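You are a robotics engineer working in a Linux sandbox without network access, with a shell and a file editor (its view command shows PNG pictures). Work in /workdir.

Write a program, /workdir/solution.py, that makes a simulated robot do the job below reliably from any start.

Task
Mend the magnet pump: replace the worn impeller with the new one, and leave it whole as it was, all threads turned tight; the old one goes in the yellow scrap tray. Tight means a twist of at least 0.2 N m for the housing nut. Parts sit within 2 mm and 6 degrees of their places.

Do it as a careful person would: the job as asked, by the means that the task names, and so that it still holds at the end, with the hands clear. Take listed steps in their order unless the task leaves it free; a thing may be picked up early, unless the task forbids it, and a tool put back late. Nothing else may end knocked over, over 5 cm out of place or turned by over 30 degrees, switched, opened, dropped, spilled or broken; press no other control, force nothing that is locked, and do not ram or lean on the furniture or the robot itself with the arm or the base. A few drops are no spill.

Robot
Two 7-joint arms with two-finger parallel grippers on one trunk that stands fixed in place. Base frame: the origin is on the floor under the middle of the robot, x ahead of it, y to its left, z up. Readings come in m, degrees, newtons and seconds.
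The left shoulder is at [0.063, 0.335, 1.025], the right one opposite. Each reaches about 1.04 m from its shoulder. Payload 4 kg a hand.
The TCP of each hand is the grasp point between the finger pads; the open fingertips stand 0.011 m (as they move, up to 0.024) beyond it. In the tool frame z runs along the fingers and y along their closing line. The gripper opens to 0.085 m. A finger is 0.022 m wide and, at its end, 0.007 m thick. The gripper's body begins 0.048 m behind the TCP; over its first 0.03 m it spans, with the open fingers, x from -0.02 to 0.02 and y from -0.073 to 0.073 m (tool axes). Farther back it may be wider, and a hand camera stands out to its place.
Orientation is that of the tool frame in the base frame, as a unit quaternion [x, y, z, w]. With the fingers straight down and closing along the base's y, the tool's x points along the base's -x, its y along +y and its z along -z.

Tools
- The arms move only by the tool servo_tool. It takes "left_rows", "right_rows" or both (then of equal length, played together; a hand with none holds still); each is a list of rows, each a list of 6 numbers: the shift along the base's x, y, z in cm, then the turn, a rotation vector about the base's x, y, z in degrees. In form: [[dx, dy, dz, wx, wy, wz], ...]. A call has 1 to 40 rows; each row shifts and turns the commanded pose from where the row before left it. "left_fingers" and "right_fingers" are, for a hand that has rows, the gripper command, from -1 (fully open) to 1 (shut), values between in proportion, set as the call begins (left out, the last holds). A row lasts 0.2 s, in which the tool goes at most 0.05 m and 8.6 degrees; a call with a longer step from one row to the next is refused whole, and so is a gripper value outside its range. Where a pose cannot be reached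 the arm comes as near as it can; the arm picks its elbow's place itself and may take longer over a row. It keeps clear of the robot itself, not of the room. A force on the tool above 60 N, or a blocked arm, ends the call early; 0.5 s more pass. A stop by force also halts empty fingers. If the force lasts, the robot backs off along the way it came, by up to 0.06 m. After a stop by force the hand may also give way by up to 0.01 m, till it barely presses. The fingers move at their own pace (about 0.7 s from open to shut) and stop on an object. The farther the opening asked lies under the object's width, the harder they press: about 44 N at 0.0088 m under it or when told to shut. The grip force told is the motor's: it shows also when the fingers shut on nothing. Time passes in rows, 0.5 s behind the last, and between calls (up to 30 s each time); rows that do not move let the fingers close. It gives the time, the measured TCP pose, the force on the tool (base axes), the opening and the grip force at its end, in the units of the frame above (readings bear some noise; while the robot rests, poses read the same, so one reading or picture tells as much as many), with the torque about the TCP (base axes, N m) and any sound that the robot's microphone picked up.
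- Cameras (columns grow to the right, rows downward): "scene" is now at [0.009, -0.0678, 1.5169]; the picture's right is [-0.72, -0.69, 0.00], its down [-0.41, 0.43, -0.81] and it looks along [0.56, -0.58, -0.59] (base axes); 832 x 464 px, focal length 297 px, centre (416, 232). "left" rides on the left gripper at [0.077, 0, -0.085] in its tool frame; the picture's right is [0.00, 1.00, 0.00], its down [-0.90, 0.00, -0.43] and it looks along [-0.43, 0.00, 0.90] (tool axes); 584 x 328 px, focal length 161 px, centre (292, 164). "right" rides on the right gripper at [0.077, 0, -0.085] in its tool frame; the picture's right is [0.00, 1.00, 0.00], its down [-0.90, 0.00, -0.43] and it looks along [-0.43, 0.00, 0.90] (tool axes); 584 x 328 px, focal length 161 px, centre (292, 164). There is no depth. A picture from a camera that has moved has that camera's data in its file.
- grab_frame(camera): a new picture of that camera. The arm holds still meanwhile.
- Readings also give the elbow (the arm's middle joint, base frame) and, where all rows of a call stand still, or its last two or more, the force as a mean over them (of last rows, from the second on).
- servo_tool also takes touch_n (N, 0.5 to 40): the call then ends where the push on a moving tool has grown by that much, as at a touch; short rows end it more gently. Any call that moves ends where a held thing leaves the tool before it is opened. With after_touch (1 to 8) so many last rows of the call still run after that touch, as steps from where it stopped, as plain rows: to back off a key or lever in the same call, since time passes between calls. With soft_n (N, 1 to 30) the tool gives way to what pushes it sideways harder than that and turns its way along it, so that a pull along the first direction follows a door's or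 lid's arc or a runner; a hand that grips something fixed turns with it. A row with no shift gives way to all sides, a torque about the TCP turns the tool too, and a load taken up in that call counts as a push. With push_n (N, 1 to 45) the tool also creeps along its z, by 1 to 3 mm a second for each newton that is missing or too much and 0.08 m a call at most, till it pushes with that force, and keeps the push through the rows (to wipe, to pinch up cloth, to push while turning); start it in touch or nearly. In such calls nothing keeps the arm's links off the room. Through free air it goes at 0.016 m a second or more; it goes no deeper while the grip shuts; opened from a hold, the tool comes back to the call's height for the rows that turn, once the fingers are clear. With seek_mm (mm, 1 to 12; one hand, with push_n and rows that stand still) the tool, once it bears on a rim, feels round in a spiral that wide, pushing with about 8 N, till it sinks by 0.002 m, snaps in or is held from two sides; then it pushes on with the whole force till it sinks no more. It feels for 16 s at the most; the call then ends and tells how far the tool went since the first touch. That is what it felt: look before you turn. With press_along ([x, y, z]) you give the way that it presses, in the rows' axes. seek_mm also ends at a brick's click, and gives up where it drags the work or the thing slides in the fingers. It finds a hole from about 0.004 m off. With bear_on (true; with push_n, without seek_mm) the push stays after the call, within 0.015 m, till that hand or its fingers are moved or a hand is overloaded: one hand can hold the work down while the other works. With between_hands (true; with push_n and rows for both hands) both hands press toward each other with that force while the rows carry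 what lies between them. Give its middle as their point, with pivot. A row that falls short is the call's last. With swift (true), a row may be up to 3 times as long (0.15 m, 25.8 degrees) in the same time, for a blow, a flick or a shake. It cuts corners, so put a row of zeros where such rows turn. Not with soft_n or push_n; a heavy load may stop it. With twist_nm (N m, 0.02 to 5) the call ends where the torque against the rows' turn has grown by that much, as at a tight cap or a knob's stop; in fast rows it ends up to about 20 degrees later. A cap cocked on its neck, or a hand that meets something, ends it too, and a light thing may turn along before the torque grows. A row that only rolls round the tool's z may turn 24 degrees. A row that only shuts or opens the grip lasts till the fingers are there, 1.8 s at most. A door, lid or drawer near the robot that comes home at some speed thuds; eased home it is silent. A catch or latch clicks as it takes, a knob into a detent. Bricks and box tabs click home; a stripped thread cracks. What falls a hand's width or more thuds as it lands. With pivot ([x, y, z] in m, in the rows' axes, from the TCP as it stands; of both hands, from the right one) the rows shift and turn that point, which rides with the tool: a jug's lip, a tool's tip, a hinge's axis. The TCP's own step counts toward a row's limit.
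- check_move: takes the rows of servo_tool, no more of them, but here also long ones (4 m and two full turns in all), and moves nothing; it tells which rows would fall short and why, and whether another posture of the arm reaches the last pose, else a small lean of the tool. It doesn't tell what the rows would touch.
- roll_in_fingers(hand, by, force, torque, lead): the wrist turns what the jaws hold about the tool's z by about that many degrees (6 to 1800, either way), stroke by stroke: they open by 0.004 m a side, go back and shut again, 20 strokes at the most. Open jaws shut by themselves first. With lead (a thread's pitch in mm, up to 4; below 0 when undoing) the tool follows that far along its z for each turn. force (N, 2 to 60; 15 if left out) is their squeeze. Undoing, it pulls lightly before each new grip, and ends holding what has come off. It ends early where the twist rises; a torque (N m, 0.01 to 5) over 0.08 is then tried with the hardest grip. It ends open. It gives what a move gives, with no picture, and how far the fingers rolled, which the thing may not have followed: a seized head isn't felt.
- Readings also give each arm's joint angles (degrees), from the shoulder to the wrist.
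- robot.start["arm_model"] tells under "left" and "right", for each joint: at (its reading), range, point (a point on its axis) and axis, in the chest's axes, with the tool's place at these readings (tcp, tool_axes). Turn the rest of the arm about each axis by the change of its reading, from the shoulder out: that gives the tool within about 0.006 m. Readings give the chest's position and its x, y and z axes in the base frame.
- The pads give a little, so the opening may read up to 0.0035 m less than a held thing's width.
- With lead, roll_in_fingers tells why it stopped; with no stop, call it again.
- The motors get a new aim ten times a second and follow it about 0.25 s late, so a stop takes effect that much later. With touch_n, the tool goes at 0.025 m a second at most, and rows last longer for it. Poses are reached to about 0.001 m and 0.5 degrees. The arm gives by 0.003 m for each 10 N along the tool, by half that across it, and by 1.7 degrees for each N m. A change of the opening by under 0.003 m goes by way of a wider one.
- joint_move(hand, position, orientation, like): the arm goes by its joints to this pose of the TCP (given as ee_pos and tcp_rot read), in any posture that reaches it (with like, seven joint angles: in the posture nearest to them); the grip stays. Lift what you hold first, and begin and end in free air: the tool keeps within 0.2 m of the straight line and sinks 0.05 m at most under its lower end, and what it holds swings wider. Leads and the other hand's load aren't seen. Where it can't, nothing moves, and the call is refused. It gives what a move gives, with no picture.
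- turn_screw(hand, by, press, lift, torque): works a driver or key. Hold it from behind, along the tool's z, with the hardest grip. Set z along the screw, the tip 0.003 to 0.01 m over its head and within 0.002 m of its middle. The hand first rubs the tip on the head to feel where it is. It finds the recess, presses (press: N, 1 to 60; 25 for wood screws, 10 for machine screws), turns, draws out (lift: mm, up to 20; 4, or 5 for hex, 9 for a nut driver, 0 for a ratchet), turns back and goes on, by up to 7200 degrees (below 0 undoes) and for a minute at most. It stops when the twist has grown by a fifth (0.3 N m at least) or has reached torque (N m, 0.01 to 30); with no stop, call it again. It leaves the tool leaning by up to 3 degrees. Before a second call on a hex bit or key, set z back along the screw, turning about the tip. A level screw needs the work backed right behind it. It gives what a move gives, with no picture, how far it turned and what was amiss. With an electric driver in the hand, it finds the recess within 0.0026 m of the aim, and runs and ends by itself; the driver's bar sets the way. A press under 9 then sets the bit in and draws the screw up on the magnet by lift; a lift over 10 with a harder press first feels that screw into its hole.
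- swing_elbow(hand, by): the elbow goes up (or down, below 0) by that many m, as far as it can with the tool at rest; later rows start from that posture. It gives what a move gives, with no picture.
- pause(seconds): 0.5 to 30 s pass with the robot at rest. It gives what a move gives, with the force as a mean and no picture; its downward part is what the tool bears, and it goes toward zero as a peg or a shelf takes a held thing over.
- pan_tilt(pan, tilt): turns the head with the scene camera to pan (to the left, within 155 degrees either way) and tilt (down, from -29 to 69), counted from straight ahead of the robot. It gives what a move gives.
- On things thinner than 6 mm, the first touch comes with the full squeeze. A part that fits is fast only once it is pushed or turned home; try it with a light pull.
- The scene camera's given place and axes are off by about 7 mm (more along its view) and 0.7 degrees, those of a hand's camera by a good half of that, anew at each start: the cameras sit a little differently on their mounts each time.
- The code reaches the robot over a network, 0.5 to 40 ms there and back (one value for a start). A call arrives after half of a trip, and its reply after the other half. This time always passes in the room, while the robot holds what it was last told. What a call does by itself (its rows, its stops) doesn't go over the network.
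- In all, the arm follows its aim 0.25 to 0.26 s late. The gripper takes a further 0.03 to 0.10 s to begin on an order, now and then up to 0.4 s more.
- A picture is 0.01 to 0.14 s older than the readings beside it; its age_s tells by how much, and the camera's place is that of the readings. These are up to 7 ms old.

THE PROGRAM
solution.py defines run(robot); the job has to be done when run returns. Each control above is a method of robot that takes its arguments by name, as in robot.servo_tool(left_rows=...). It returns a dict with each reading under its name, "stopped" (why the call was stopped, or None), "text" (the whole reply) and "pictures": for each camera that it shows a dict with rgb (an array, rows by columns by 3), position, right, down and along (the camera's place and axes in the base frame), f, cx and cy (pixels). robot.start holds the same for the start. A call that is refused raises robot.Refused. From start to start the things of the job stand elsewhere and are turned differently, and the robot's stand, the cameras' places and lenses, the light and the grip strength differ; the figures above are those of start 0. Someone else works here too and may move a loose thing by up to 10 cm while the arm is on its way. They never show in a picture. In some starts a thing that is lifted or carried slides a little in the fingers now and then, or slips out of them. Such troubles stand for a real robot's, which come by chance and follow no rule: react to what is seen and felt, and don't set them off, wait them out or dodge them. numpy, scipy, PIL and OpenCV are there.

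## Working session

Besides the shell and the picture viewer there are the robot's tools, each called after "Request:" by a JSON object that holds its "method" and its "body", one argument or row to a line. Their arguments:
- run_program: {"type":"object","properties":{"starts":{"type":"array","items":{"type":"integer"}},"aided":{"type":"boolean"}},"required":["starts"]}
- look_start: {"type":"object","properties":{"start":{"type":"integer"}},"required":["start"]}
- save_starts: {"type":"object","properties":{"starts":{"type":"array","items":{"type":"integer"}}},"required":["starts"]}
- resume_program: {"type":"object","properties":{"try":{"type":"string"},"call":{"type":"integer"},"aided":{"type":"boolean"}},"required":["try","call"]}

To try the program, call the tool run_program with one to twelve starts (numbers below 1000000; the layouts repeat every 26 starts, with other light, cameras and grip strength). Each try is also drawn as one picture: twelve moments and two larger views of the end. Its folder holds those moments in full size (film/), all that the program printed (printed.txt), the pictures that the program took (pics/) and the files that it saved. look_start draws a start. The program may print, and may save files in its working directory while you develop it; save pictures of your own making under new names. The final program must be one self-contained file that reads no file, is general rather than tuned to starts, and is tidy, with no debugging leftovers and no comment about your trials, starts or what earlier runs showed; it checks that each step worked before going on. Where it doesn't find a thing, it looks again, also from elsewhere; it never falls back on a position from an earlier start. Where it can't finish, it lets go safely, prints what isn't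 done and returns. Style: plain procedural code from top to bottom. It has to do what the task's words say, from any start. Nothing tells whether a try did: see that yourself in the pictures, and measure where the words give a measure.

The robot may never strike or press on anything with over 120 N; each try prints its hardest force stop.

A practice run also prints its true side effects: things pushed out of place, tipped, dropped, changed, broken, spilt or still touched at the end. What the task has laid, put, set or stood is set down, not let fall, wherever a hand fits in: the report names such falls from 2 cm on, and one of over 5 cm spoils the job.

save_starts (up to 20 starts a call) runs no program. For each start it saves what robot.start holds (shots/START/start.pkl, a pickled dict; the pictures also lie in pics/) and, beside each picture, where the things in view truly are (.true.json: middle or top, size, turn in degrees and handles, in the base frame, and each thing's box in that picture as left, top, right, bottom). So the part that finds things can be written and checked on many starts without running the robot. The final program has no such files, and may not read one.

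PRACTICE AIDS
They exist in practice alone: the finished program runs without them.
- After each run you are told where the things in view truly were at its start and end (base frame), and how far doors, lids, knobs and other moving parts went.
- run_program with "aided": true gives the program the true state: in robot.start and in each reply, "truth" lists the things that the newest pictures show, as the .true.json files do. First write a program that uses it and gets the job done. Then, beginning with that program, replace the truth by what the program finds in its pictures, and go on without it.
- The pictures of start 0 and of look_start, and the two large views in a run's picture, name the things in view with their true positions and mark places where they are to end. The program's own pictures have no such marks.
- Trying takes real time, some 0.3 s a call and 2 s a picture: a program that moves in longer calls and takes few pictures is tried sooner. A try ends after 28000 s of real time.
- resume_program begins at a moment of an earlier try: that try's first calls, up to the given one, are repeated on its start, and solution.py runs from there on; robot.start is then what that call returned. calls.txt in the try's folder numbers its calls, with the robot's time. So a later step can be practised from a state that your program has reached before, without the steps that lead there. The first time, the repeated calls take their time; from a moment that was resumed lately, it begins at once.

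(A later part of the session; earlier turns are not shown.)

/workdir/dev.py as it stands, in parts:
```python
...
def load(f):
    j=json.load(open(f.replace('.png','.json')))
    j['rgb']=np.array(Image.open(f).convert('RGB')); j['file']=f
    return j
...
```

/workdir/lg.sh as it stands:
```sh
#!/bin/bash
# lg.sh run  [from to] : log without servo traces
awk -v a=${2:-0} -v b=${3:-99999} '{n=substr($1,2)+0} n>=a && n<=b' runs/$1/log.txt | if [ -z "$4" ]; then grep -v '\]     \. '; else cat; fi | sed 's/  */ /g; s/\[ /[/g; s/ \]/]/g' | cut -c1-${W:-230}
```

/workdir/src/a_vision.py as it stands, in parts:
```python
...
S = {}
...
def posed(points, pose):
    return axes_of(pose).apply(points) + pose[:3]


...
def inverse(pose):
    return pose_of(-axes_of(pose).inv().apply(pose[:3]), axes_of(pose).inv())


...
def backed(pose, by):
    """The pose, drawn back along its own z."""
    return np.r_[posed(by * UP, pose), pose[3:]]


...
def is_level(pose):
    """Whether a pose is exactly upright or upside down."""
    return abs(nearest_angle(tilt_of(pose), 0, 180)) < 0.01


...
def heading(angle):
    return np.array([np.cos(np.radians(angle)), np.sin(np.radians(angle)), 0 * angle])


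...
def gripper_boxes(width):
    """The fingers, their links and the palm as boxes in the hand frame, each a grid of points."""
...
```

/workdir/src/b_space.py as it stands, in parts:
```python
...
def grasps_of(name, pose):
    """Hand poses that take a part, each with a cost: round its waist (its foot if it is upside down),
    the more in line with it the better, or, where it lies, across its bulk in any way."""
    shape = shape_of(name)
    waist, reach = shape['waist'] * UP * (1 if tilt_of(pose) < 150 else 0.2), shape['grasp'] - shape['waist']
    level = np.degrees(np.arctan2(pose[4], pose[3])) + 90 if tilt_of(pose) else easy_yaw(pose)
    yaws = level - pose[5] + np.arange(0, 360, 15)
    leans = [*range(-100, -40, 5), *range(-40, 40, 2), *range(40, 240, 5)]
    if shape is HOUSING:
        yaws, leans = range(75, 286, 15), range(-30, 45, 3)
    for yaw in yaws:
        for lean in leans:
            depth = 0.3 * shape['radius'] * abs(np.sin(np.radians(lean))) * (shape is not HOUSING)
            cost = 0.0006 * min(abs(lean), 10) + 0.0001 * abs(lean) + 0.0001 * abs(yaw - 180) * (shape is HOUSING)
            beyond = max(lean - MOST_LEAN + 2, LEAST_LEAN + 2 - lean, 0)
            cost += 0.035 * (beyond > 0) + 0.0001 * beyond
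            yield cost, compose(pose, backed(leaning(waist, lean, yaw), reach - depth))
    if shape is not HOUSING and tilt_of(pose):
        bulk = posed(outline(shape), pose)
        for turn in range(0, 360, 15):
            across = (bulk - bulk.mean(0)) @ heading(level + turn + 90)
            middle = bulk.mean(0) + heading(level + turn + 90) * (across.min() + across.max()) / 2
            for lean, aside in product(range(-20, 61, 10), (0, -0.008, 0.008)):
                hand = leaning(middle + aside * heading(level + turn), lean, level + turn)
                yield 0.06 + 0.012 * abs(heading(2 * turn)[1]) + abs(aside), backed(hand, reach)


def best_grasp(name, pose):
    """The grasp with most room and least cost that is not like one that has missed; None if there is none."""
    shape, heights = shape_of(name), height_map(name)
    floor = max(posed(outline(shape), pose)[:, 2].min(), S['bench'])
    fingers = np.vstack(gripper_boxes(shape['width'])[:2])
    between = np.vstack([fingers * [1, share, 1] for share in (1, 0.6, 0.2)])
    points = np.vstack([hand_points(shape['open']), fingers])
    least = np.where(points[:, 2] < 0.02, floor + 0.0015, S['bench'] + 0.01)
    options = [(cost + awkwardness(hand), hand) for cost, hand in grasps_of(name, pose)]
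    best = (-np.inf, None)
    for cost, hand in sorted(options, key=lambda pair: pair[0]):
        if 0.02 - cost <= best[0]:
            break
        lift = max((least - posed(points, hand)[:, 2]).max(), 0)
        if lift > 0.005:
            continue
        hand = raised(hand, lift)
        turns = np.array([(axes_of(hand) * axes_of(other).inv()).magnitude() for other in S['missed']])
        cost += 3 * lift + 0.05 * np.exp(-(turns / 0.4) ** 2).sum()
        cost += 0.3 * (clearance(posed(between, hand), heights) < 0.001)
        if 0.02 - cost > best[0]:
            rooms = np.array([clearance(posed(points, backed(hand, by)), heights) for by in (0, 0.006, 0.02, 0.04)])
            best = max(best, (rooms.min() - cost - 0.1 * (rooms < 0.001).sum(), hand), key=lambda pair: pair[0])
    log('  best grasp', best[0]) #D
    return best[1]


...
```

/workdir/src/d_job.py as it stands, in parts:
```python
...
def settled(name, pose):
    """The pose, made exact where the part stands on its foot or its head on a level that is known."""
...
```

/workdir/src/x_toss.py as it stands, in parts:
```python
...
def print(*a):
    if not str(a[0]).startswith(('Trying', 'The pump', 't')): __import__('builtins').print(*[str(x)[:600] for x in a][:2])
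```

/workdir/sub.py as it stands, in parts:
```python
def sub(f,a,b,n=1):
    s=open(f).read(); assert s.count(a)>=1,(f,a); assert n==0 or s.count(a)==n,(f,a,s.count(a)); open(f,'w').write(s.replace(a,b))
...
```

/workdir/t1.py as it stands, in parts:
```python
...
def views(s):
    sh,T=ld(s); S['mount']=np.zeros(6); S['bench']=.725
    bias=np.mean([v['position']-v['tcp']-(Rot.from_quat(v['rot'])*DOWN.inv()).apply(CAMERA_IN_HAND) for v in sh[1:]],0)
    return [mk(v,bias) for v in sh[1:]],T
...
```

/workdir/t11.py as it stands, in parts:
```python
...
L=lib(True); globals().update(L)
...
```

```bash
cd /workdir; sed -n 330,660p src/a_vision.py; cat t30.py; cat t14.py; cat src/z_debug.py
```

```text
        steps = int(250 * (top - foot) * np.hypot(eye[0], eye[1]) / np.linalg.norm(eye)) * (half > 30)
        for z in np.linspace(foot, top, steps + 2)[1:-1]:
            edges += [[0, 0, z, radius, np.degrees(np.arctan2(eye[1], eye[0])) + side, 1, len(shape['rings']) + k]
                      for side in (-half, half)]
    edges = np.array(edges)
    outward = heading(edges[:, 4]).T
    along = np.where(edges[:, 5:6] > 0, UP, np.cross(UP, outward))
    return edges[:, :3] + edges[:, 3:4] * outward, outward, along, edges[:, 6].astype(int)


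def fit(views, shape, pose, leeway, windows=(3, 2, 1.5), calibrate=False):
    """Fit a shape's edges to those in the views.

    Its waist may shift along and turn about x, y and z by about the six figures of leeway. Gives
    the pose, the share of the edge points in sight that was found, and how many are in sight. With
    calibrate the camera's mount is fitted too.
    """
    waist, axes = shape['waist'] * UP, axes_of(pose).as_matrix()
    swells = [SWELL] * (len(shape['rings']) + len(centred(shape)['bulk']))
    spread = np.r_[leeway[:3], np.radians(leeway[3:]), [0.01 * calibrate] * 6, swells]
    free = spread > 0

    def unpack(step):
        x = np.zeros(len(spread))
        x[free] = step * spread[free]
        turned = cv2.Rodrigues(x[3:6])[0] @ axes
        return pose[:3] + x[:3] + (axes - turned) @ waist, turned, S['mount'] + x[6:12], x[12:, None]

    def misfit(step, matches):
        foot, turned, mount, swell = unpack(step)
        gaps = [((project(view, (points + outward * swell[which]) @ turned.T + foot, mount) - at) * normals).sum(1)
                for view, points, outward, which, at, normals in matches]
        return np.concatenate(gaps + [0.3 * step])

    step = np.zeros(free.sum())
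    for window in windows:
        foot, turned, mount, swell = unpack(step)
        matches, in_sight = [], 0
        for view in views:
            eye = (camera(view, mount)[0] - foot) @ turned
            points, outward, along, which = edges_of(shape, eye)
            world = (points + outward * swell[which]) @ turned.T + foot
            pixels = project(view, world, mount)
            tangent = project(view, world + 1e-4 * along @ turned.T, mount) - pixels
            normals = tangent[:, ::-1] * [1, -1] / np.linalg.norm(tangent, axis=1)[:, None].clip(1e-9)
            offset, found = find_edges(view, pixels, normals, window)
            visible = sample(view['free'], pixels[None], cv2.INTER_NEAREST)[0] > 0
            visible &= ~hidden(eye, points, shape['bulk'])
            at = pixels + normals * offset[:, None]
            matches.append((view, *(item[visible & found] for item in (points, outward, which, at, normals))))
            in_sight += visible.sum()
        step = least_squares(misfit, step, args=(matches,), loss='soft_l1', f_scale=window / 6, max_nfev=12).x
    foot, turned, mount, _ = unpack(step)
    if calibrate:
        S['mount'] = mount
    on_edge = (np.abs(misfit(step, matches)[:-len(step)]) < 0.6).sum()
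    return pose_of(foot, Rot.from_matrix(turned)), on_edge / max(in_sight, 0.3 * len(points)), in_sight


def grey_gains(views):
    """The gains of red, green and blue that make the housing look grey in these views of the closed pump."""
    points = posed(outline(centred(HOUSING), -0.002), S['pump'])[None]
    colours = np.log(np.vstack([sample(view['rgb'], project(view, points))[0] for view in views]) + 1)
    cast = np.median(colours - colours.mean(1, keepdims=True), axis=0)
    return np.exp(cast.max() - cast)


def balanced(rgb, gains):
    return np.minimum(rgb * gains, 255).astype(np.float32)


def greenness(rgb):
    red, green, blue = np.moveaxis(np.log(rgb + 8), -1, 0)
    return np.minimum(green - (red + blue) / 2, 2 * (green - np.maximum(red, blue)) + 0.06)


def is_bench(rgb, share=0.42):
    return greenness(cv2.GaussianBlur(rgb, (0, 0), 0.8)) > share * S['greenness']


def is_glare(rgb):
    return rgb[..., :2].min(-1) > 240


def may_be_bench(rgb):
    return is_bench(rgb) | is_glare(rgb)


def yellowness(rgb):
    red, green, blue = np.moveaxis(rgb, -1, 0)
    yellow = (green - blue > 0.2 * green + 5) & (red > 0.97 * green) & (green > 0.69 * red)
    return np.maximum(yellow, 0.4 * is_glare(rgb))


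def colour_signs(name, rgb):
    """1 where the colour is that of a part (pale, brown or brassy), 0 where it may be in shade or glare, else -1."""
    red, green, blue = np.moveaxis(rgb, -1, 0)
    if name in PALE:
        possible = (rgb.min(-1) > 0.75 * rgb.max(-1)) & (rgb.min(-1) > 25) & ~is_bench(rgb, 0.72)
        sure = (rgb.min(-1) > (70 if name == 'housing' else 90)) & ~is_bench(rgb)
    else:
        possible = (red - blue > 0.1 * red + 4) & (red > 0.95 * green)
        sure = (red - blue > 0.2 * red + 5) & ((green - blue < 0.66 * (red - blue)) | (name in NUTS))
    return np.where(possible & sure, 1.0, np.where(possible | is_glare(rgb), 0.0, -1.0))


def spots_in_tray(view):
    """The pixels on the tray, but for its corners, that are dark over less than a nut's length in every direction."""
    half, green = int(0.024 * view['f'] / np.linalg.norm(view['eye'] - S['tray'][:3])), view['rgb'][..., 1]
    x, y = np.indices((2 * half + 1,) * 2) - half
    lines = [np.uint8(np.abs(c * x + s * y) <= 0.5) for c, s, _ in map(heading, range(0, 180, 15))]
    ground = np.min([cv2.morphologyEx(green, cv2.MORPH_CLOSE, line) for line in lines], axis=0)
    posts = [posed(corner + box_corners((0.008, 0.008), 0, TRAY_HEIGHT), S['tray'])
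             for corner in box_corners(TRAY_HALF - 0.003, -TRAY_FLOOR, 0)[::2]]
    spots = ndimage.binary_opening(green < 0.85 * ground, np.ones((2, 2))) & ~silhouette(view, posts)
    return ndimage.binary_closing(spots, iterations=2)


def with_signs(view, name):
    """The view with a sign for each pixel: 1 where it shows the part, below 0 where it does not, and
    0 where that colour may be something else's."""
    eye, axes = camera(view)
    rows, columns = np.indices(view['free'].shape)
    rays = np.dstack([(np.dstack([columns, rows]) - view['centre']) / view['f'], np.ones(rows.shape)]) @ axes.T
    ground = eye + rays * (S['bench'] - eye[2]) / np.minimum(rays[..., 2:], -1e-6)
    alike = sample(1.0 * ~S['barred'], (ground[..., 1::-1] - MAP_CORNER[::-1]) / MAP_CELL) < 0.5
    covered, signs = np.zeros(alike.shape, bool), colour_signs(name, view['rgb'])
    others = PALE + ['body'] * (name == 'housing') if name in PALE else NUTS + ['worn impeller']
    for other, blocks in known_things(but=name):
        pixels = silhouette(view, blocks)
        covered |= pixels
        alike[pixels] = other in others
        # Brass has the hue of the tray's walls, but those are long stripes.
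        if other == 'tray' and name in NUTS:
            signs[pixels & (signs > 0) & ~spots_in_tray(view)] = -1
    return dict(view, signs=np.where(signs > 0, ~alike, signs * np.where(covered, 0.3, 1)) * view['free'])


def support(views, points):
    """For a grid of points, how well the views' signs agree that they lie in the part: up to 1."""
    total, seen = np.zeros((2,) + points.shape[:2])
    for view in views:
        pixels = project(view, points)
        total += sample(view['signs'], pixels)
        seen += sample(view['free'], pixels, cv2.INTER_NEAREST)
    return total / np.maximum(seen, min(len(views), 2))


def colour_share(views, z, test):
    """For each cell of the bench map, the share of the views in which its colour passes the test,
    and whether any view shows it."""
    passed, seen = np.zeros((2,) + MAP_SIZE)
    for view in views:
        image, valid = from_above(view, MAP, z)
        passed += test(image) * valid
        seen += valid
    return passed / np.maximum(seen, 1), seen > 0


def in_box(points, pose, half):
    c, s, _ = heading(pose[5])
    return (np.abs((points - pose[:2]) @ [[c, -s], [s, c]]) <= half).all(-1)


def distances(place):
    return np.linalg.norm(MAP - place[:2], axis=2)


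def tray_in(views):
    """The pose of the yellow tray's floor, if the views show it."""
    yellow, seen = colour_share(views, S['bench'] + TRAY_HEIGHT, yellowness)
    points = level_grid(np.full(2, -26 * MAP_CELL), (53, 53), MAP_CELL)
    best = (0.42, None)
    for turn in range(0, 180, 6):
        pose = np.r_[0, 0, 0, 0, 0, turn]
        inner, box, outer = (in_box(points, pose, TRAY_HALF + grow) for grow in (-0.016, 0, 0.014))
        shares = []
        for area in (box, box & ~inner, outer & ~box):
            kernel = area / area.sum()
            shares.append(cv2.filter2D(yellow, -1, kernel) / np.maximum(cv2.filter2D(seen * 1.0, -1, kernel), 0.7))
        score = (shares[0] + shares[1]) / 2 - shares[2]
        peak = np.array(np.unravel_index(score.argmax(), MAP_SIZE))
        if score.max() > best[0]:
            best = (score.max(), np.r_[MAP_CORNER + peak * MAP_CELL, S['bench'] + TRAY_FLOOR, 0, 0, turn])
    log('tray', *best) #D
    return best[1]


def pump_in(views):
    """The rough pose of the closed pump, from the view that shows it best; None if none does."""
    best = (1.0, None)
    for view in views:
        for score, place in scan(view, PUMP, S['bench'] + SEAT['housing'], MAP.mean((0, 1)), 0.5, 0.002):
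            pose, votes = scan_turn([view], PUMP, np.r_[place, 0, 0, 0])
            if score + votes > best[0]:
                best = (score + votes, pose)
    return best[1]


def fit_pump_and_mount(views, far_views, rough):
    """Fit the pump's pose together with the camera's mount, from views all round the pump."""
    seen = [project(view, scan(view, PUMP, rough[2], rough, 0.03, 0.001)[0][1] + 0.025 * UP) for view in views]

    def misfit(x):
        mount, point = S['mount'] + np.r_[x[:3], 0, 0, 0], rough[:3] + np.r_[x[3:], 0.025]
        return np.concatenate([project(view, point, mount) - at for view, at in zip(views, seen)] + [100 * x[:3]])

    x = least_squares(misfit, np.zeros(5), x_scale=0.001, loss='soft_l1').x
    S['mount'] = S['mount'] + np.r_[x[:3], 0, 0, 0]
    leeway = (0.01, 0.01, 0.01, 0, 0, 3)
    pose = fit(views, PUMP, rough + np.r_[x[3:], 0, 0, 0, 0], leeway, (6, 4, 3, 2), calibrate=True)[0]
    return fit(views + far_views, PUMP, pose, leeway, (3, 2, 1.5, 1.5), calibrate=True)[:2]


def blobs_in(views, name, near, reach, least=0.1):
    """Places within reach of another where the views agree on a lump of the part's colour, best first."""
    views, radius = [with_signs(view, name) for view in views], shape_of(name)['radius']
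    levels, blur = np.arange(0.004, 0.14, MAP_CELL), min(radius / 3, 0.012) / MAP_CELL
    volume = np.dstack([support(views, np.dstack([MAP, np.full(MAP_SIZE, S['bench'] + z)])) for z in levels])
    lump = ndimage.gaussian_filter(volume, blur, mode='constant')
    highest = ndimage.maximum_filter(height_map(name, strange=False), int(2 * radius / MAP_CELL)) + 1.5 * radius + 0.01
    outside = (distances(near) > reach) | (distances(SHOULDER) > 0.92) | S['barred']
    lump[(levels > highest[..., None]) | outside[..., None]] = -1
    around = ndimage.uniform_filter(volume, (int(5 * radius / MAP_CELL),) * 2 + (1,))
    remoteness = 0.4 * distances(near) + 2 * np.maximum(distances(SHOULDER) - 0.8, 0)
    score = lump - np.maximum(around, -0.3) - remoteness[..., None]
    peaks = np.argwhere((lump == ndimage.maximum_filter(lump, 11)) & (lump > least))
    peaks = sorted(map(tuple, peaks), key=lambda peak: -score[peak])
    log('  blobs', name, [(*np.round(MAP[p[:2]], 3).tolist(), round(float(levels[p[2]]), 3), round(float(lump[p]), 2), round(float(score[p]), 2)) for p in peaks[:4]]) #D
    return [np.append(MAP[peak[:2]], S['bench'] + levels[peak[2]]) for peak in peaks]


def edge_signs(view, size):
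    """Up to 1 near edges that border on the part's colour; near is about so many pixels."""
    slope = np.sqrt(sum((cv2.Sobel(view['rgb'], cv2.CV_32F, a, 1 - a) ** 2).sum(2) for a in (0, 1))) / 8
    edges = slope / (slope + 12) * ndimage.binary_dilation(view['signs'] >= 0) * ndimage.binary_erosion(view['free'])
    return cv2.GaussianBlur(ndimage.maximum_filter(edges, int(size) | 1), (0, 0), size / 3)


def rough_poses(views, shape, place):
    """Poses near a place in which a shape lies in the lump that the views show, with its rings on
    edges. The best come first."""
    cell, slack = 0.001 + shape['rings'][0][3] / 16, np.array([8, 8, 11])
    inside = outline(shape, -0.5 * cell)
    rims = np.vstack([[heading(angle) * radius + z * UP for angle in np.arange(0, 360, 0.25 / radius)]
                      for _, _, z, radius in shape['rings']])
    middle = inside.mean(0)
    half = int(np.linalg.norm(rims - middle, axis=1).max() / cell) + 2 + slack
    cube = place + (np.moveaxis(np.indices(2 * half + 1), 0, -1) - half) * cell
    lumps = [dict(view, signs=np.minimum(view['signs'], 0.3 * view['signs'])) for view in views]
    edges = [dict(view, signs=edge_signs(view, cell * view['f'] / np.linalg.norm(view['eye'] - place)))
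             for view in views]
    volumes = []
    for marked in (lumps, edges):
        volume = support(marked, cube.reshape(len(cube), -1, 3)).reshape(cube.shape[:3])
        volume[cube[..., 2] < S['bench'] - cell] = -2
        volumes.append(np.lib.stride_tricks.sliding_window_view(volume.astype(np.float32), 2 * slack + 1))
    found = []
    for tilt in [*range(0, 180, 12), 179]:
        for way in np.arange(0, 360, 360 / (1 + int(30 * np.sin(np.radians(tilt))))):
            pose = np.r_[0, 0, 0, tilt * heading(way)]
            cells = [np.round(posed(points - middle, pose) / cell).astype(int) for points in (inside, rims)]
            score = sum(shifted[tuple((at + half - slack).T)].mean(0) for shifted, at in zip(volumes, cells))
            shift = (np.array(np.unravel_index(score.argmax(), score.shape)) - slack) * cell
            found.append((score.max(), np.r_[place + shift - posed(middle, pose), pose[3:]]))
    poses = []
    for _, pose in sorted(found, key=lambda pair: -pair[0]):
        if all(angle_between(pose, other) > 20 for other in poses):
            poses.append(pose)
    return poses


def refit(views, name, pose, leeway, windows=(5, 3, 2, 1.5)):
    """As fit for a part on the bench, with a mark up to 1 for how well its edges and colour agree."""
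    shape = shape_of(name)
    top = posed(outline(shape), pose)[:, 2].max() + 0.005
    over = [block for other, blocks in known_things(but=name) for block in blocks
            if block[:, 2].max() > top and other != 'tray']
    views = [dict(view, free=view['free'] * ~silhouette(view, over)) for view in views]
    pose, quality, in_sight = fit(views, centred(shape), pose, leeway, windows)
    if shape is HOUSING:
        pose = scan_turn(views, shape, pose, 0.1 * (len(views) == 1))[0]
        pose, quality, in_sight = fit(views, shape, pose, (*leeway[:5], 2))
    views = [dict(view, signs=1.0 * (colour_signs(name, view['rgb']) >= 0) * view['free']) for view in views]
    colour = support(views, posed(outline(centred(shape), -0.002), pose)[None]).mean()
    points = posed(outline(shape), pose)
    sunk = S['bench'] - 0.002 - points[:, 2].min()
    afloat = room_under(points, height_map(name, strange=False), 0.004).min() - 0.008
    log('    refit', name, pose, quality, colour, max(sunk, afloat)) #D
    return pose, quality - 0.7 * max(0.85 - colour, 0) - 30 * max(sunk, afloat, 0), in_sight


def pose_in(views, name, place):
    """The likeliest pose of a part that stands or lies in any way near a place, and its mark."""
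    shape, signed = shape_of(name), [with_signs(view, name) for view in views]
    poses = [pose for pose in (seat_of(name), S['parts'].get(name, S['tray'])) if apart(pose, place) < shape['size']]
    # Seen from above, a lump seems to reach down to the bench, so the part may be higher.
    for lump in blobs_in(views, name, place, 0.05, 0.25)[:2]:
        poses += rough_poses(signed, centred(shape), lump + shape['size'] / 4 * UP)[:8]
    for kept in (4, 1):
        fits = [refit(views, name, pose, (0.003, 0.003, 0.003, 8, 8, 8)) for pose in poses]
        fits = sorted(fits, key=lambda found: (0.4 - found[1]) * np.sqrt(found[2]))[:kept]
        poses = [found[0] for found in fits]
    log('  pose', name, *(fits[0] if fits else ())) #D
    return fits[0][:2] if fits else (None, -np.inf)


def grip_in(view, shape, grip):
    """The pose of the held part, from a view in the hand frame and its pose as last known.

    One view hardly tells a shift across the fingers from one along them, so the part is taken to
    slide the way its weight pulls; a change that is within the camera's error is taken for none.
    """
    down = axes_of(view['hand']).inv().apply(-UP) * [1, 0, 1]
    leeway = (0.0001 + 0.003 * abs(down[0]), 0.0001, 0.003, 0.3, 3, 3 * (shape is HOUSING))
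    fits = []
    for slide in (0, 0.003, 0.006, 0.009):
        pose = fit([view], centred(shape), grip + np.r_[slide * down, 0, 0, 0], leeway, (4, 3, 2))[0]
        if shape is HOUSING:
            pose = scan_turn([view], shape, pose, 1)[0]
        fits.append(fit([view], shape, pose, leeway, (2, 1.5)))
    pose, quality, _ = max(fits, key=lambda found: found[1])
    log('  grip', (compose(inverse(grip), pose)) * [1000, 1000, 1000, 1, 1, 1], quality) #D
    if quality < GOOD_MARK - 0.1:
        return grip
    if shape is HOUSING or angle_between(pose, grip) > 3:
        return pose
    shift = posed(shape['waist'] * UP, pose) - posed(shape['waist'] * UP, grip)
    return grip + np.r_[shift, 0, 0, 0] * (np.linalg.norm(shift) > 0.002)
from t11 import *
L['log']=lambda *a:None
for run,call,name in (('030_start3',143,'first nut'),('030_start4',220,'first nut'),('030_start4',281,'first nut'),('030_start2',173,'first nut'),('030_start18',428,'first nut'),('030_start8',477,'first nut'),('029_start21',291,'new impeller'),('030_start4',436,'new impeller')):
    V,st=pickle.load(open(f'runs/{run}/views.pkl','rb')); S.clear(); S.update(pickle.loads(st[min(c for c in st if c>=call)])); S['missed']=[]
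    pose=settled(name,S['parts'][name]); print(run,name,pose)
    for k in range(2):
        t=time.time(); L['log']=lambda *a:print('   score %.4f'%a[1],end=' ')
        g=best_grasp(name,pose)
        if g is None: print('NONE'); break
        S['missed'].append(g); grip=compose(inverse(g),pose); a=axes_of(grip).apply(UP)
        print(g,'swing %.0f tilt %.0f'%(swing_of(g),tilt_of(g)),'axis',a.round(2),'%.1fs'%(time.time()-t))
from t11 import *
L['log']=lambda *a:None
for run,call,name in (('019_start0',506,'new impeller'),('019_start2',470,'new impeller'),('019_start7',574,'first nut'),('019_start9',123,'first nut'),('019_start5',127,'first nut'),('019_start11',236,'second nut'),('019_start13',310,'third nut'),('019_start14',606,'third nut'),('019_start15',443,'worn impeller'),('019_start4',375,'housing'),('019_start4',556,'first nut'),('019_start4',589,'first nut'),('019_start0',389,'housing'),('019_start16',568,'housing')):
    V,st=pickle.load(open(f'runs/{run}/views.pkl','rb')); S.clear(); S.update(pickle.loads(st[min(c for c in st if c>=call)])); S['missed']=[]
    pose=settled(name,S['parts'][name]); print(run,name,pose)
    for k in range(2):
        t=time.time(); L['log']=lambda *a:print('   score %.4f'%a[1],end=' ')
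        g=best_grasp(name,pose)
        if g is None: print('NONE'); break
        S['missed'].append(g); grip=compose(inverse(g),pose); a=axes_of(grip).apply(UP)
        S['held'],S['grip']=name,grip; h=hands_to_lay(np.array([.65,-.3,.725])); S['held']=None
        print(g,'swing %.0f tilt %.0f'%(swing_of(g),tilt_of(g)),'axis',a.round(2),'lay lean %.0f'%tilt_of(h[0]),'part tilt %.0f'%tilt_of(compose(h[0],grip)),len(h),'%.1fs'%(time.time()-t))
import pickle, traceback, time
np.set_printoptions(precision=4, suppress=True, linewidth=250)
D = {'log': [], 'views': [], 'calls': 0, 'truth': [], 'states': {}}
def log(*a):
    D['log'].append('[%d %.0f] ' % (D['calls'], S['reply'].get('t', 0)) + ' '.join('%.3f' % x if isinstance(x, (float, np.floating)) else str(x).replace('\n', ' ') for x in a))
def trace(rows, stops):
    r = S['reply']; tot = np.sum(rows, 0)
    extra = [l for l in r['text'].split('\n') if not l.startswith(('left_', 'right_', 'chest', 'head ', 't:', 'right joints', 'stopped', 'left joints'))]
    log('    .', len(rows), np.round(tot * [10, 10, 10, 1, 1, 1], 1), {k[-7:]: round(v, 2) for k, v in stops.items()} or '', '@', np.round(here() * [1000, 1000, 1000, 1, 1, 1], 1), 'F', r.get('right_mean force', r['right_contact_force']), 'M', r['right_ft_torque'][2], 'w', r['right_gripper_width'], 'STOP ' + r['stopped'][:150] if r['stopped'] else '', *extra)
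def keep(view):
    D['views'].append(dict({k: v for k, v in view.items() if k not in ('rgb', 'free')}, call=D['calls'], here=here(), width=opening(), held=S['held'], grip=S.get('grip'), truth=D['truth'], mount=S['mount'], bench=S['bench'], state=pickle.dumps({k: S[k] for k in ('parts', 'lost', 'pump', 'tray', 'greenness') if k in S})))
def true_pose(name, pose):
    kind = kind_of(name); mid = posed(np.array({'nut': [0, 0, .0145], 'impeller': [0, 0, .022], 'housing': [-.008, 0, .028]}[kind]), pose)
    c = [t for t in D['truth'] if t['name'] == {'nut': 'housing nut', 'housing': 'pump housing'}.get(kind, name) and 'centre' in t]
    if not c: return ''
    t = min(c, key=lambda t: np.linalg.norm(t['centre'] - mid))
    return 'ERR %s tilt %.0f/%s turn %.1f/%s' % (np.round((mid - t['centre']) * 1000, 1), tilt_of(pose), t['tilt'], pose[5], t['yaw'] + 90)
class Wrap:
    def __init__(s, robot): s.robot = robot; s.start = robot.start; s.Refused = robot.Refused
    def __getattr__(s, n):
        def f(**k):
            r = getattr(s.robot, n)(**k); D['calls'] += 1
            if 'truth' in r and n == 'grab_frame': D['truth'] = r['truth']
            return r
        return f
def debug(robot): return Wrap(robot)
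def mark(*tag):
    log('MARK', *tag); D['states'][D['calls']] = pickle.dumps(S | {'reply': {k: v for k, v in S['reply'].items() if k not in ('pictures', 'truth')}})
def dump():
    open('log.txt', 'w').write('\n'.join(D['log']) + '\n')
    pickle.dump((D['views'], D['states']), open('views.pkl', 'wb'))
    print('t', S['reply'].get('t'), 'calls', D['calls'])
```

```bash
cd /workdir; cat sub.py; cat t11.py; cat build.py; python3 - <<'E'
from sub import *
sub(B,"""                yield 0.06 + 0.012 * abs(heading(2 * turn)[1]) + abs(aside), backed(hand, reach)""",
"""                cost = 0.06 + 0.1 * is_level(pose) + 0.012 * abs(heading(2 * turn)[1]) + abs(aside)
                yield cost, backed(hand, reach)""")
sub(B,"""    between = np.vstack([fingers * [1, share, 1] for share in (1, 0.6, 0.2)])""",
"""    between = np.vstack([fingers * [1, share, 1] for share in np.linspace(0.1, 0.9, 5) * shape['open'] / shape['width']])""")
E
python3 build.py dev; python3 t30.py; python3 t14.py
```

```text
def sub(f,a,b,n=1):
    s=open(f).read(); assert s.count(a)>=1,(f,a); assert n==0 or s.count(a)==n,(f,a,s.count(a)); open(f,'w').write(s.replace(a,b))
def func(f,name,new):
    import re
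    s=open(f).read(); i=s.index(f'def {name}('); m=re.search(r'\n\n\n(?=\S)',s[i:]); j=i+m.start() if m else len(s.rstrip('\n'))
    open(f,'w').write(s[:i]+new.strip('\n')+s[j:])
A,B,C,Dj='src/a_vision.py','src/b_space.py','src/c_motion.py','src/d_job.py'
from rv import *
import time
L=lib(True); globals().update(L)
def setup(run,calls):
    vs=runviews(run,L,calls)
    st=L['states']; k=max(c for c in st if c<=calls[0]); S.update(pickle.loads(st[k])); S.update(pickle.loads(vs[0]['state'])); S['held']=None; S['mount']=vs[0]['mount']; S['bench']=vs[0]['bench']
    if 'gains' not in S or run[:3]<'022':
        S['gains'],S['greenness']=gains_of(run); S['mount']=vs[0]['mount']; S['bench']=vs[0]['bench']
    for v in vs: v['rgb']=balanced(v['rgb'],S['gains'])
    return vs
def gains_of(run):
    import os
    f=f'runs/{run}/gains.pkl'
    if not os.path.exists(f):
        V,st=pickle.load(open(f'runs/{run}/views.pkl','rb')); ks=sorted(st); keep=dict(S)
        vs=runviews(run,L,[v['call'] for v in V[:12]]); S.update(pickle.loads(st[ks[1]])); g=grey_gains(vs[6:12])
        pictures=[from_above(dict(v,rgb=balanced(v['rgb'],g)),MAP,S['bench']) for v in vs[:6]]; near=distances(S['pump'])<.3
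        gr=np.percentile(np.concatenate([greenness(rgb[valid&near]) for rgb,valid in pictures]),60)
        pickle.dump((g,gr),open(f,'wb')); S.clear(); S.update(keep)
    return pickle.load(open(f,'rb'))
def truth(vs,name): 
    return [(t['centre'],t['tilt'],t['yaw']+90) for t in vs[0]['truth'] if t['name']=={'housing':'pump housing'}.get(name,name)]
if __name__=='__main__':
  for run,calls in (('017_start10',(273,275,277)),('017_start12',(279,281,283)),('017_start12',(285,287,289)),('017_start12',(291,293,295)),('017_start12',(315,317,319)),('017_start10',(359,361,363)),('017_start10',(383,385,387))):
    vs=setup(run,calls); print(run,calls,len(vs),truth(vs,'housing'))
    refit(vs,'housing',seat_of('housing'),(.003,.003,.003,8,8,8))
    B=blobs_in(vs,'housing',S['parts']['housing'],np.inf); t=time.time()
    L["log"]=lambda *a:print(*a) if "pose" in a[0] else None
    p=pose_in(vs,'housing',B[0]); L['log']=lambda *a:print(*['%.3f'%x if isinstance(x,(float,np.floating)) else x for x in a])
    print('  ->',None if p is None else (p,posed(np.array([-.008,0,.028]),p),tilt_of(p)),time.time()-t)
import sys,re
parts=[open(f'/workdir/src/{n}.py').read() for n in ('a_vision','b_space','c_motion','d_job')]
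s=''.join(p.rstrip('\n')+'\n\n' for p in parts).rstrip('\n')+'\n'
if sys.argv[1]=='final':
    s=''.join(l for l in s.splitlines(True) if not l.rstrip().endswith('#D'))
else:
    s+='\n\n'+open('/workdir/src/z_debug.py').read()
    for extra in sys.argv[2:]: s+='\n'+open(extra).read()
open('/workdir/solution.py','w').write(s)
compile(s,'solution.py','exec'); print(len(s.splitlines()),'lines')
1608 lines
030_start3 first nut [ 0.769  -0.3796  0.741  87.9564  7.8417 -0.2495]
   score -0.1691 [  0.7658  -0.3945   0.7565   3.5521 -39.842  185.0947] swing 10 tilt 40 axis [-0.02  1.    0.02] 2.0s
   score -0.2191 [  0.7658  -0.3945   0.7565   3.5521 -39.842  185.0947] swing 10 tilt 40 axis [-0.02  1.    0.02] 2.0s
030_start4 first nut [ 0.7661 -0.2413  0.7393 88.6669 -7.8254 20.2362]
   score -0.0737 [  0.7727  -0.2595   0.7591   0.       0.     159.9563] swing -26 tilt 0 axis [-0.26  0.97  0.02] 4.8s
   score -0.1237 [  0.7727  -0.2595   0.7591   0.       0.     159.9563] swing -26 tilt 0 axis [-0.26  0.97  0.02] 4.3s
030_start4 first nut [  0.7667  -0.2412   0.7378  84.3424   6.5482 -66.6992]
   score -0.0668 [  0.7725  -0.2555   0.7587   0.7741  -9.97   184.4394] swing -2 tilt 10 axis [-0.02  1.    0.09] 3.3s
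   score -0.0857 [  0.7756  -0.261    0.759    0.       0.     154.4394] swing -31 tilt 0 axis [-0.5   0.86  0.09] 3.7s
030_start2 first nut [  0.6064  -0.4366   0.7545 180.       0.     122.9404]
   score -0.1713 [ 0.6064 -0.4475  0.7629 40.     -0.     90.    ] swing -78 tilt 40 axis [-0.64 -0.   -0.77] 2.3s
   score -0.1714 [   0.6087   -0.4343    0.7685   -7.0711    7.0711 -135.    ] swing 56 tilt 10 axis [-0.17  0.   -0.98] 2.4s
030_start18 first nut [  0.7914  -0.1145   0.7281  32.6923 -42.2902  -3.855 ]
   score -0.4739 [  0.7853  -0.1226   0.7576   3.86    -9.225  202.7057] swing 7 tilt 10 axis [0.66 0.21 0.72] 15.0s
   score -0.5239 [  0.7853  -0.1226   0.7576   3.86    -9.225  202.7057] swing 7 tilt 10 axis [0.66 0.21 0.72] 14.7s
030_start8 first nut [   0.7253   -0.1052    0.7602  116.8625 -124.66    -68.2456]
   score -0.5856 [  0.7115  -0.0874   0.7557 -44.0854 -23.5898 118.1509] swing -82 tilt 50 axis [ 0.73  0.15 -0.67] 15.2s
   score -0.6356 [  0.7115  -0.0874   0.7557 -44.0854 -23.5898 118.1509] swing -82 tilt 50 axis [ 0.73  0.15 -0.67] 15.3s
029_start21 new impeller [  0.8054  -0.1844   0.742  -15.4325 -63.7136   3.7428]
   score -0.2688 [  0.7868  -0.1799   0.768   -2.3541  -9.719  166.3842] swing -25 tilt 10 axis [0.82 0.   0.57] 10.3s
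   score -0.3188 [  0.7868  -0.1799   0.768   -2.3541  -9.719  166.3842] swing -25 tilt 10 axis [0.82 0.   0.57] 10.1s
030_start4 new impeller [   0.7225    0.1653    0.7691  180.        0.     -164.8258]
   score -0.1657 [  0.7225   0.1477   0.7536  40.      -0.     270.    ] swing 54 tilt 40 axis [ 0.64 -0.   -0.77] 0.9s
   score -0.1790 [ 0.7225  0.1586  0.7682 45.      0.     90.    ] swing -126 tilt 45 axis [-0.71  0.   -0.71] 0.8s
019_start0 new impeller [  0.9138  -0.1407   0.7691 180.       0.     145.4239]
   score -0.0574 [   0.9085   -0.1422    0.7711    7.7646  -28.9778 -165.    ] swing 3 tilt 30 axis [ 0.5  -0.   -0.87] lay lean 0 part tilt 150 17 0.4s
   score -0.0677 [  0.9078  -0.1373   0.7673 -25.     -43.3013 150.    ] swing -43 tilt 50 axis [ 0.77  0.   -0.64] lay lean 0 part tilt 130 17 0.5s
019_start2 new impeller [  0.7383  -0.049    0.7446  23.9738 -72.2188  -5.8987]
   score -0.0468 [  0.7171  -0.056    0.7661   0.       0.     288.3641] swing 86 tilt 0 axis [-0.   -0.97  0.24] lay lean 0 part tilt 76 17 2.1s
   score -0.0470 [  0.7171  -0.056    0.7661   0.       0.     108.3641] swing -94 tilt 0 axis [-0.    0.97  0.24] lay lean 0 part tilt 76 17 2.0s
019_start7 first nut [ 0.6746 -0.1697  0.731  -8.7591 72.5518  6.0158]
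   score -0.0547 [  0.6892  -0.168    0.7555   0.       0.     276.884 ] swing 82 tilt 0 axis [0.   0.96 0.29] lay lean 0 part tilt 73 17 1.6s
   score -0.0570 [   0.6956   -0.1632    0.7554  -14.2083   -3.1124 -177.2632] swing -12 tilt 15 axis [-0.97 -0.    0.26] lay lean 0 part tilt 75 17 1.5s
019_start9 first nut [  0.7542  -0.1453   0.8014 -77.8997 -31.8374   1.2957]
   score -0.0672 [  0.7498  -0.1312   0.8215   7.5664 -18.5135 202.2297] swing 6 tilt 20 axis [-0.03 -0.99  0.1 ] lay lean 0 part tilt 85 17 1.6s
   score -0.0781 [  0.7463  -0.1326   0.8223   7.9047  -6.125  232.2297] swing 36 tilt 10 axis [-0.51 -0.86  0.01] lay lean 0 part tilt 89 17 1.7s
019_start5 first nut [  0.7302  -0.0436   0.7541 180.       0.     120.2183]
   score -0.0532 [   0.7294   -0.0451    0.7686    4.3301   -2.5    -120.    ] swing 37 tilt 5 axis [ 0.09  0.   -1.  ] lay lean 62 part tilt 123 17 0.4s
   score -0.0554 [  0.724   -0.0374   0.7647 -21.2132 -21.2132 -45.    ] swing 111 tilt 30 axis [-0.5  -0.   -0.87] lay lean 62 part tilt 88 17 0.7s
019_start11 second nut [  0.6545  -0.1612   0.7541 180.       0.      21.9117]
   score -0.0527 [  0.6545  -0.1595   0.7686  -5.      -0.     -90.    ] swing 74 tilt 5 axis [-0.09  0.   -1.  ] lay lean 62 part tilt 113 17 1.2s
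   score -0.0573 [ 0.6545 -0.1612  0.769   0.      0.     90.    ] swing -106 tilt 0 axis [-0.  0. -1.] lay lean 62 part tilt 118 17 2.6s
019_start13 third nut [  0.6726  -0.3298   0.7543 180.       0.     162.8051]
   score -0.1620 [  0.6576  -0.3298   0.7503  -0.     -50.     180.    ] swing -0 tilt 50 axis [ 0.77  0.   -0.64] lay lean 0 part tilt 130 17 1.2s
   score -0.1659 [  0.6646  -0.3298   0.7565   0.       0.     180.    ] swing -0 tilt 0 axis [ 0.  0. -1.] lay lean 62 part tilt 118 17 1.4s
019_start14 third nut [  0.6784  -0.27     0.7536 180.       0.     -29.5226]
   score -0.0709 [  0.6784  -0.27     0.7685  -0.       0.     135.    ] swing -51 tilt 0 axis [-0.  0. -1.] lay lean 62 part tilt 118 17 2.1s
   score -0.0735 [ 0.6784 -0.27    0.7685  0.      0.     90.    ] swing -96 tilt 0 axis [-0. -0. -1.] lay lean 62 part tilt 118 17 2.0s
019_start15 worn impeller [  0.7416  -0.1732   0.8027 -75.1709  -6.829   -5.4126]
   score -0.0125 [  0.7363  -0.1345   0.82   -14.8119 -14.5272 -90.5716] swing 73 tilt 21 axis [-0.87 -0.    0.5 ] lay lean 60 part tilt 0 17 0.4s
   score -0.0373 [  0.7361  -0.1309   0.8202 -35.0207 -13.4728 -93.2483] swing 70 tilt 38 axis [-0.64  0.    0.77] lay lean 40 part tilt 0 17 0.4s
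019_start4 housing [  0.7566  -0.2122   0.7699  34.8163  31.6921 -27.7965]
   score 0.0067 [  0.778   -0.2385   0.8083  13.8388  -5.241  146.5736] swing -41 tilt 15 axis [-0.67 -0.    0.74] lay lean 42 part tilt 0 17 0.1s
   score 0.0027 [   0.7771   -0.2419    0.8062   42.3568  -13.4486 -178.8925] swing -6 tilt 44 axis [-0.67  0.    0.74] lay lean 42 part tilt 0 17 0.2s
019_start4 first nut [  0.7187  -0.0429   0.7307  49.046  -52.2256  20.2959]
   score -0.0535 [   0.7034   -0.0572    0.7536   -2.2966    2.4455 -136.7983] swing 20 tilt 3 axis [ 0.97 -0.    0.26] lay lean 0 part tilt 75 17 2.8s
   score -0.0541 [  0.7073  -0.0539   0.7556   0.       0.     283.2017] swing 80 tilt 0 axis [ 0.47 -0.82  0.31] lay lean 0 part tilt 72 17 2.4s
019_start4 first nut [ 0.7603 -0.1596  0.7973  0.      0.      0.0347]
   score 0.0044 [  0.759   -0.1596   0.8395  -0.0926  -3.9989 178.6729] swing -15 tilt 4 axis [-0.07 -0.    1.  ] lay lean 4 part tilt 0 17 1.9s
   score 0.0004 [   0.7593   -0.1606    0.8395    2.7622   -2.8932 -136.3271] swing 30 tilt 4 axis [-0.07  0.    1.  ] lay lean 4 part tilt 0 17 2.0s
019_start0 housing [ 0.6883 -0.4064  0.746   7.6567 18.1156 -9.3593]
   score 0.0134 [  0.7036  -0.4132   0.7963   6.1938   9.2255 170.2792] swing -2 tilt 11 axis [-0.16 -0.    0.99] lay lean 9 part tilt 0 17 0.1s
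   score 0.0041 [   0.7038   -0.4141    0.7961   12.9273   10.6618 -145.6835] swing 42 tilt 17 axis [-0.16 -0.    0.99] lay lean 9 part tilt 0 17 0.1s
019_start16 housing [ 0.7217 -0.2904  0.773  28.6391  4.4763 16.0679]
   score 0.0181 [   0.7257   -0.3158    0.8194   28.6391    4.4763 -163.9321] swing 15 tilt 29 axis [ 0. -0.  1.] lay lean 0 part tilt 0 17 0.1s
   score 0.0112 [  0.7257  -0.3158   0.8194  28.6391   4.4763 151.0679] swing -30 tilt 29 axis [0. 0. 1.] lay lean 0 part tilt 0 17 0.1s
```

```bash
cd /workdir; cat > /tmp/q.py <<'E'
import sys; sys.path.insert(0,'/workdir')
from t11 import *
L['log']=lambda *a:None
run,call,name='030_start3',143,'first nut'
V,st=pickle.load(open(f'runs/{run}/views.pkl','rb')); S.clear(); S.update(pickle.loads(st[min(c for c in st if c>=call)])); S['missed']=[]
pose=settled(name,S['parts'][name]); print(pose,S['tray'])
g=best_grasp(name,pose); print(g)
print('nut in tray frame',posed(posed(np.array([[0,0,0],[0,0,.029]]),pose),inverse(S['tray'])))
f=np.vstack(gripper_boxes(0.042)[:2]); print(posed(posed(f[f[:,2]<0],g),inverse(S['tray'])).round(3)[[0,3,8,11,12,15,20,23]])
E
python3 /tmp/q.py; W=200 ./lg.sh 030_start3 135 175 1 | cut -c1-220 | head -60
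```

```text
[ 0.769  -0.3796  0.741  87.9564  7.8417 -0.2495] [ 0.748  -0.35    0.7293  0.      0.     90.    ]
[  0.7658  -0.3945   0.7565   3.5521 -39.842  185.0947]
nut in tray frame [[-0.0296 -0.021   0.0117]
 [-0.0585 -0.0236  0.0126]]
[[-0.022 -0.038  0.018]
 [-0.014 -0.037  0.018]
 [-0.023 -0.021  0.004]
 [-0.015 -0.021  0.004]
 [-0.063 -0.042  0.018]
 [-0.071 -0.043  0.018]
 [-0.065 -0.025  0.004]
 [-0.073 -0.026  0.004]]
[136 293] . 17 [-20.2 16.1 0.3 -8.5 4.6 109.9] {'fingers': -1.0} @ [764.6 -348.7 926.3 -0.2 -2.6 287.5] F [0.32, -0.07, -0.01] M -0.040 w 0.085 
[137 293] blobs first nut [(0.768, -0.394, 0.012, 0.75, 0.83), (0.776, -0.29, 0.02, 0.31, 0.58), (0.716, -0.29, 0.012, 0.21, 0.47)]
[138 295] . 7 [-0.4 -30.8 -96.9 0.3 2.6 -2.7] {'fingers': -1.0} @ [764.1 -380.1 828.5 0.3 -0. 284.8] F [-0.3, -0.7, 0.0] M 0.020 w 0.085 
[140 299] . 17 [18.8 -15.3 -1.2 2. -2.4 -109.9] {'fingers': -1.0} @ [782.2 -395.2 827.3 -0.3 -2.1 175.3] F [0.7, 0.7, 0.5] M -0.010 w 0.085 
[142 303] . 18 [-20.6 -12.4 2.1 2.4 1.7 -110.4] {'fingers': -1.0} @ [761.6 -407.9 829.8 -0.5 -0.2 64.5] F [-0.1, -0.53, -0.12] M 0.020 w 0.085 
[143 303] blobs first nut [(0.764, -0.398, 0.016, 0.71, 0.84)]
[143 303] refit first nut [0.7689 -0.367 0.7674 -17.6128 -8.3773 141.1578] 0.214 1.000 0.028
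[143 303] refit first nut [0.7623 -0.4069 0.7564 -121.4224 83.3917 13.8115] 0.483 1.000 -0.002
[143 303] refit first nut [0.7604 -0.4102 0.7528 -104.5048 70.975 17.4451] 0.411 1.000 -0.003
[143 303] refit first nut [0.7668 -0.3926 0.7556 154.9271 73.2454 55.5196] 0.387 1.000 -0.002
[143 303] refit first nut [0.7814 -0.409 0.7423 -68.772 -64.7591 -0.0256] 0.504 1.000 -0.005
[143 303] refit first nut [0.7693 -0.3797 0.7412 87.1432 4.7131 1.4615] 0.697 1.000 -0.007
[143 303] refit first nut [0.7826 -0.4066 0.7377 -40.0496 -52.3385 -1.2957] 0.539 1.000 -0.009
[143 303] refit first nut [0.7885 -0.3995 0.7406 -22.1909 -89.8648 23.1537] 0.405 1.000 -0.004
[143 303] refit first nut [0.78 -0.4049 0.751 -81.7164 -92.7934 1.007] 0.488 1.000 -0.002
[143 303] refit first nut [0.7692 -0.3796 0.741 87.9564 7.8417 -0.2495] 0.703 1.000 -0.006
[143 303] refit first nut [0.7813 -0.4045 0.7348 -34.975 -46.4008 1.0711] 0.390 1.000 -0.006
[143 303] refit first nut [0.7803 -0.4083 0.7411 -66.1322 -53.1429 1.4801] 0.436 1.000 -0.008
[143 303] refit first nut [0.7798 -0.405 0.7512 -83.7928 -91.1802 -12.865] 0.471 1.000 -0.002
[143 303] pose first nut [0.7692 -0.3796 0.741 87.9564 7.8417 -0.2495] 0.703 239
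[143 303] found first nut [0.7692 -0.3796 0.741 87.9564 7.8417 -0.2495] ERR [-0.5 -0.1 0.5] tilt 88/90 turn -0.2/-83.0
[143 303] best grasp -0.161
[143 303] grasp first nut [0.758 -0.3953 0.7565 3.5521 -39.842 185.0947] 10.435 [0.0003 -0.0146 -0.0199 -88.6858 -1.6867 135.733]
[144 316] . 36 [-32.4 10.1 -38.8 -36.4 -42.6 111.2] {'fingers': 0.01} @ [729.2 -398.7 792.6 3.1 -39.9 185.] F [0.8, -0.4, -0.4] M -0.010 w 0.043 
[145 316] refit first nut [0.7685 -0.3797 0.7416 89.8056 9.9102 1.0145] 0.714 1.000 -0.006
[145 316] again first nut [-0.2144 -0.0097] 0.000 0.714
[146 318] . 3 [6.2 1.4 -9.3 0.3 0. 0.2] {'touch_n': 4} @ [735.4 -397.5 782. 3.9 -39.9 185.2] F [0.0, 0.2, -0.1] M 0.030 w 0.043 
[147 320] . 7 [22.4 2.2 -25.5 -0.3 0.1 -0.2] {'touch_n': 4} @ [757.8 -395. 756.5 3.5 -39.8 184.8] F [-0.1, 0.2, -0.2] M -0.020 w 0.043 
[148 320] refit first nut [0.7679 -0.3791 0.741 87.9089 16.8051 5.36] 0.641 1.000 -0.006
[148 320] again first nut [1.2093 0.784] 0.000 0.641
[149 326] . 4 [0. 0. 0. 0. 0. 0.] {'fingers': 1.0} @ [758.7 -395.1 756.8 3.2 -39.8 184.9] F [0.23, 0.39, 0.64] M 0.010 w 0.032 
[150 327] . 5 [0. 0. 20. 0. 0. 0.] {'touch_n': 15} @ [758.5 -395.2 776.3 3. -39.7 184.9] F [-0.3, -0.1, -1.4] M -0.040 w 0.032 
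[151 327] held first nut [1.2162 -14.6013 -19.4699 -88.9837 -1.854 135.9332] ERR [-1.9 -1.2 -0.1] tilt 88/90 turn -0.4/-84.0
[152 332] . 17 [-21. -120.5 46. 3.8 40.2 -18.8] @ [738.3 -515.3 821.6 0.1 -0. 164.4] F [-0.05, 0.36, -1.13] M -0.020 w 0.032 
[153 332] held first nut [1.2162 -14.6013 -19.4699 -88.9837 -1.854 135.9332] ERR [-1.5 -0.9 1.4] tilt 89/90 turn -59.7/254.0
[154 334] . 7 [-68.6 -36.5 0.7 -0.1 0. -4.6] @ [669.2 -551.5 823.5 0.1 -0.1 160.] F [0.3, 0.2, -1.1] M -0.030 w 0.032 
[155 334] held first nut [1.2162 -14.6013 -19.4699 -88.9837 -1.854 135.9332] ERR [-1.6 -1.1 1.3] tilt 89/90 turn -64.0/250.0
[156 336] . 7 [24.7 -76.5 -1.2 -0.1 0.1 -5.4] @ [693.9 -628.3 821.6 -0.1 -0.2 154.6] F [-0.4, 0.6, -1.7] M 0.030 w 0.032 
[157 336] held first nut [1.2162 -14.6013 -19.4699 -88.9837 -1.854 135.9332] ERR [-1.8 0.2 1.4] tilt 89/90 turn -69.3/245.0
[158 338] . 7 [-64.3 -47.4 0.7 0. 0.2 8.9] @ [630.4 -675.8 822.1 0. 0.1 163.1] F [0.2, -0.4, -1.9] M 0.000 w 0.032 
[159 338] held first nut [1.2162 -14.6013 -19.4699 -88.9837 -1.854 135.9332] ERR [-1.5 -0.4 1.9] tilt 89/90 turn -61.1/253.0
[160 340] . 10 [-11.8 -85.3 0.2 -0.1 -0.1 -35.9] @ [618.1 -761. 823. -0.1 0.1 127.5] F [-0.1, 0.2, -1.3] M 0.010 w 0.032 
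[161 340] held first nut [1.2162 -14.6013 -19.4699 -88.9837 -1.854 135.9332] ERR [-2.4 0.8 1.8] tilt 89/90 turn -96.5/218.0
[162 341] . 2 [0.2 0.6 0. 0.1 -0. 14.6] @ [618.5 -760.1 823. -0.1 0.1 142.3] F [-0.5, -0.1, -2.2] M 0.020 w 0.032 
[163 344] . 12 [-0.2 -0.3 -59.7 0.1 -0.1 -0.1] {'touch_n': 4} @ [619.1 -760.8 779.2 0.4 0.1 141.8] F [-0.4, -0.4, -0.1] M 0.010 w 0.032 STOP stopped in row 11 (right hand): the force on the tool chang
[163 344] set down first nut [0.8021 -0.3608 22.9085 0.3998 0.1042 -0.3281] [0.6271 -0.7484 0.7598 71.3086 -53.6879 -82.5601]
[163 344] MISHAP something may be in the way of the first nut
[164 345] . 1 [0. 0. 12. 0. 0. 0.] @ [618.6 -760.3 788.9 0.5 0.2 141.8] F [-0.4, 0.8, -1.7] M 0.000 w 0.032 
[165 346] . 1 [0. 0. 12. 0. 0. 0.] @ [618.3 -761.1 802. 0.3 0. 141.8] F [-0.2, 0.2, -1.7] M 0.020 w 0.032 
[166 346] . 1 [0. 0. 12. 0. 0. 0.] @ [618. -760.3 813. 0.4 0.1 141.8] F [0.4, 0.1, -1.9] M -0.050 w 0.032 
[166 346] MARK regain first nut
[167 351] . 19 [-20.2 488.1 32.2 -0.3 -0.5 104.1] @ [597.5 -270.9 846.7 0.1 -0.1 246.] F [0.2, -0.8, -1.9] M 0.010 w 0.032 
[168 351] held first nut [1.0846 -14.5014 -42.3778 -88.9837 -1.854 135.9332] ERR [0.2 -1.6 -21.4] tilt 89/90 turn 22.0/-24.0
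[169 355] . 15 [-3.6 215. -1.5 -0.1 0.1 81.2] @ [595. -56.9 844.7 0.1 0.1 327.4] F [0.2, -0.3, -1.8] M 0.040 w 0.032 
[170 355] held first nut [1.0846 -14.5014 -42.3778 -88.9837 -1.854 135.9332] ERR [1.6 0.8 -21.4] tilt 89/90 turn 103.4/57.0
[171 359] . 18 [23.5 77.3 0.5 -0.2 0. -100.5] @ [618.4 20.7 846.4 0. 0. 226.9] F [0.5, 0.3, -1.9] M -0.030 w 0.032 
[172 359] held first nut [1.0846 -14.5014 -42.3778 -88.9837 -1.854 135.9332] ERR [-0.1 -1.9 -20.7] tilt 89/90 turn 2.9/-43.0
[173 362] . 9 [6. 76.1 -1.2 0. 0. -40.] @ [623.4 96. 844.4 -0.1 0.1 186.9] F [0.2, 0.0, -1.3] M -0.020 w 0.032 
[174 362] held first nut [1.0846 -14.5014 -42.3778 -88.9837 -1.854 135.9332] ERR [-1.5 -1.2 -21.7] tilt 89/90 turn -37.3/-83.0
[175 365] . 9 [23.7 -39.3 0.8 0.1 -0.1 26.3] @ [649.5 57.5 845. 0. 0. 212.9] F [0.1, -0.2, -1.9] M 0.010 w 0.032 
```

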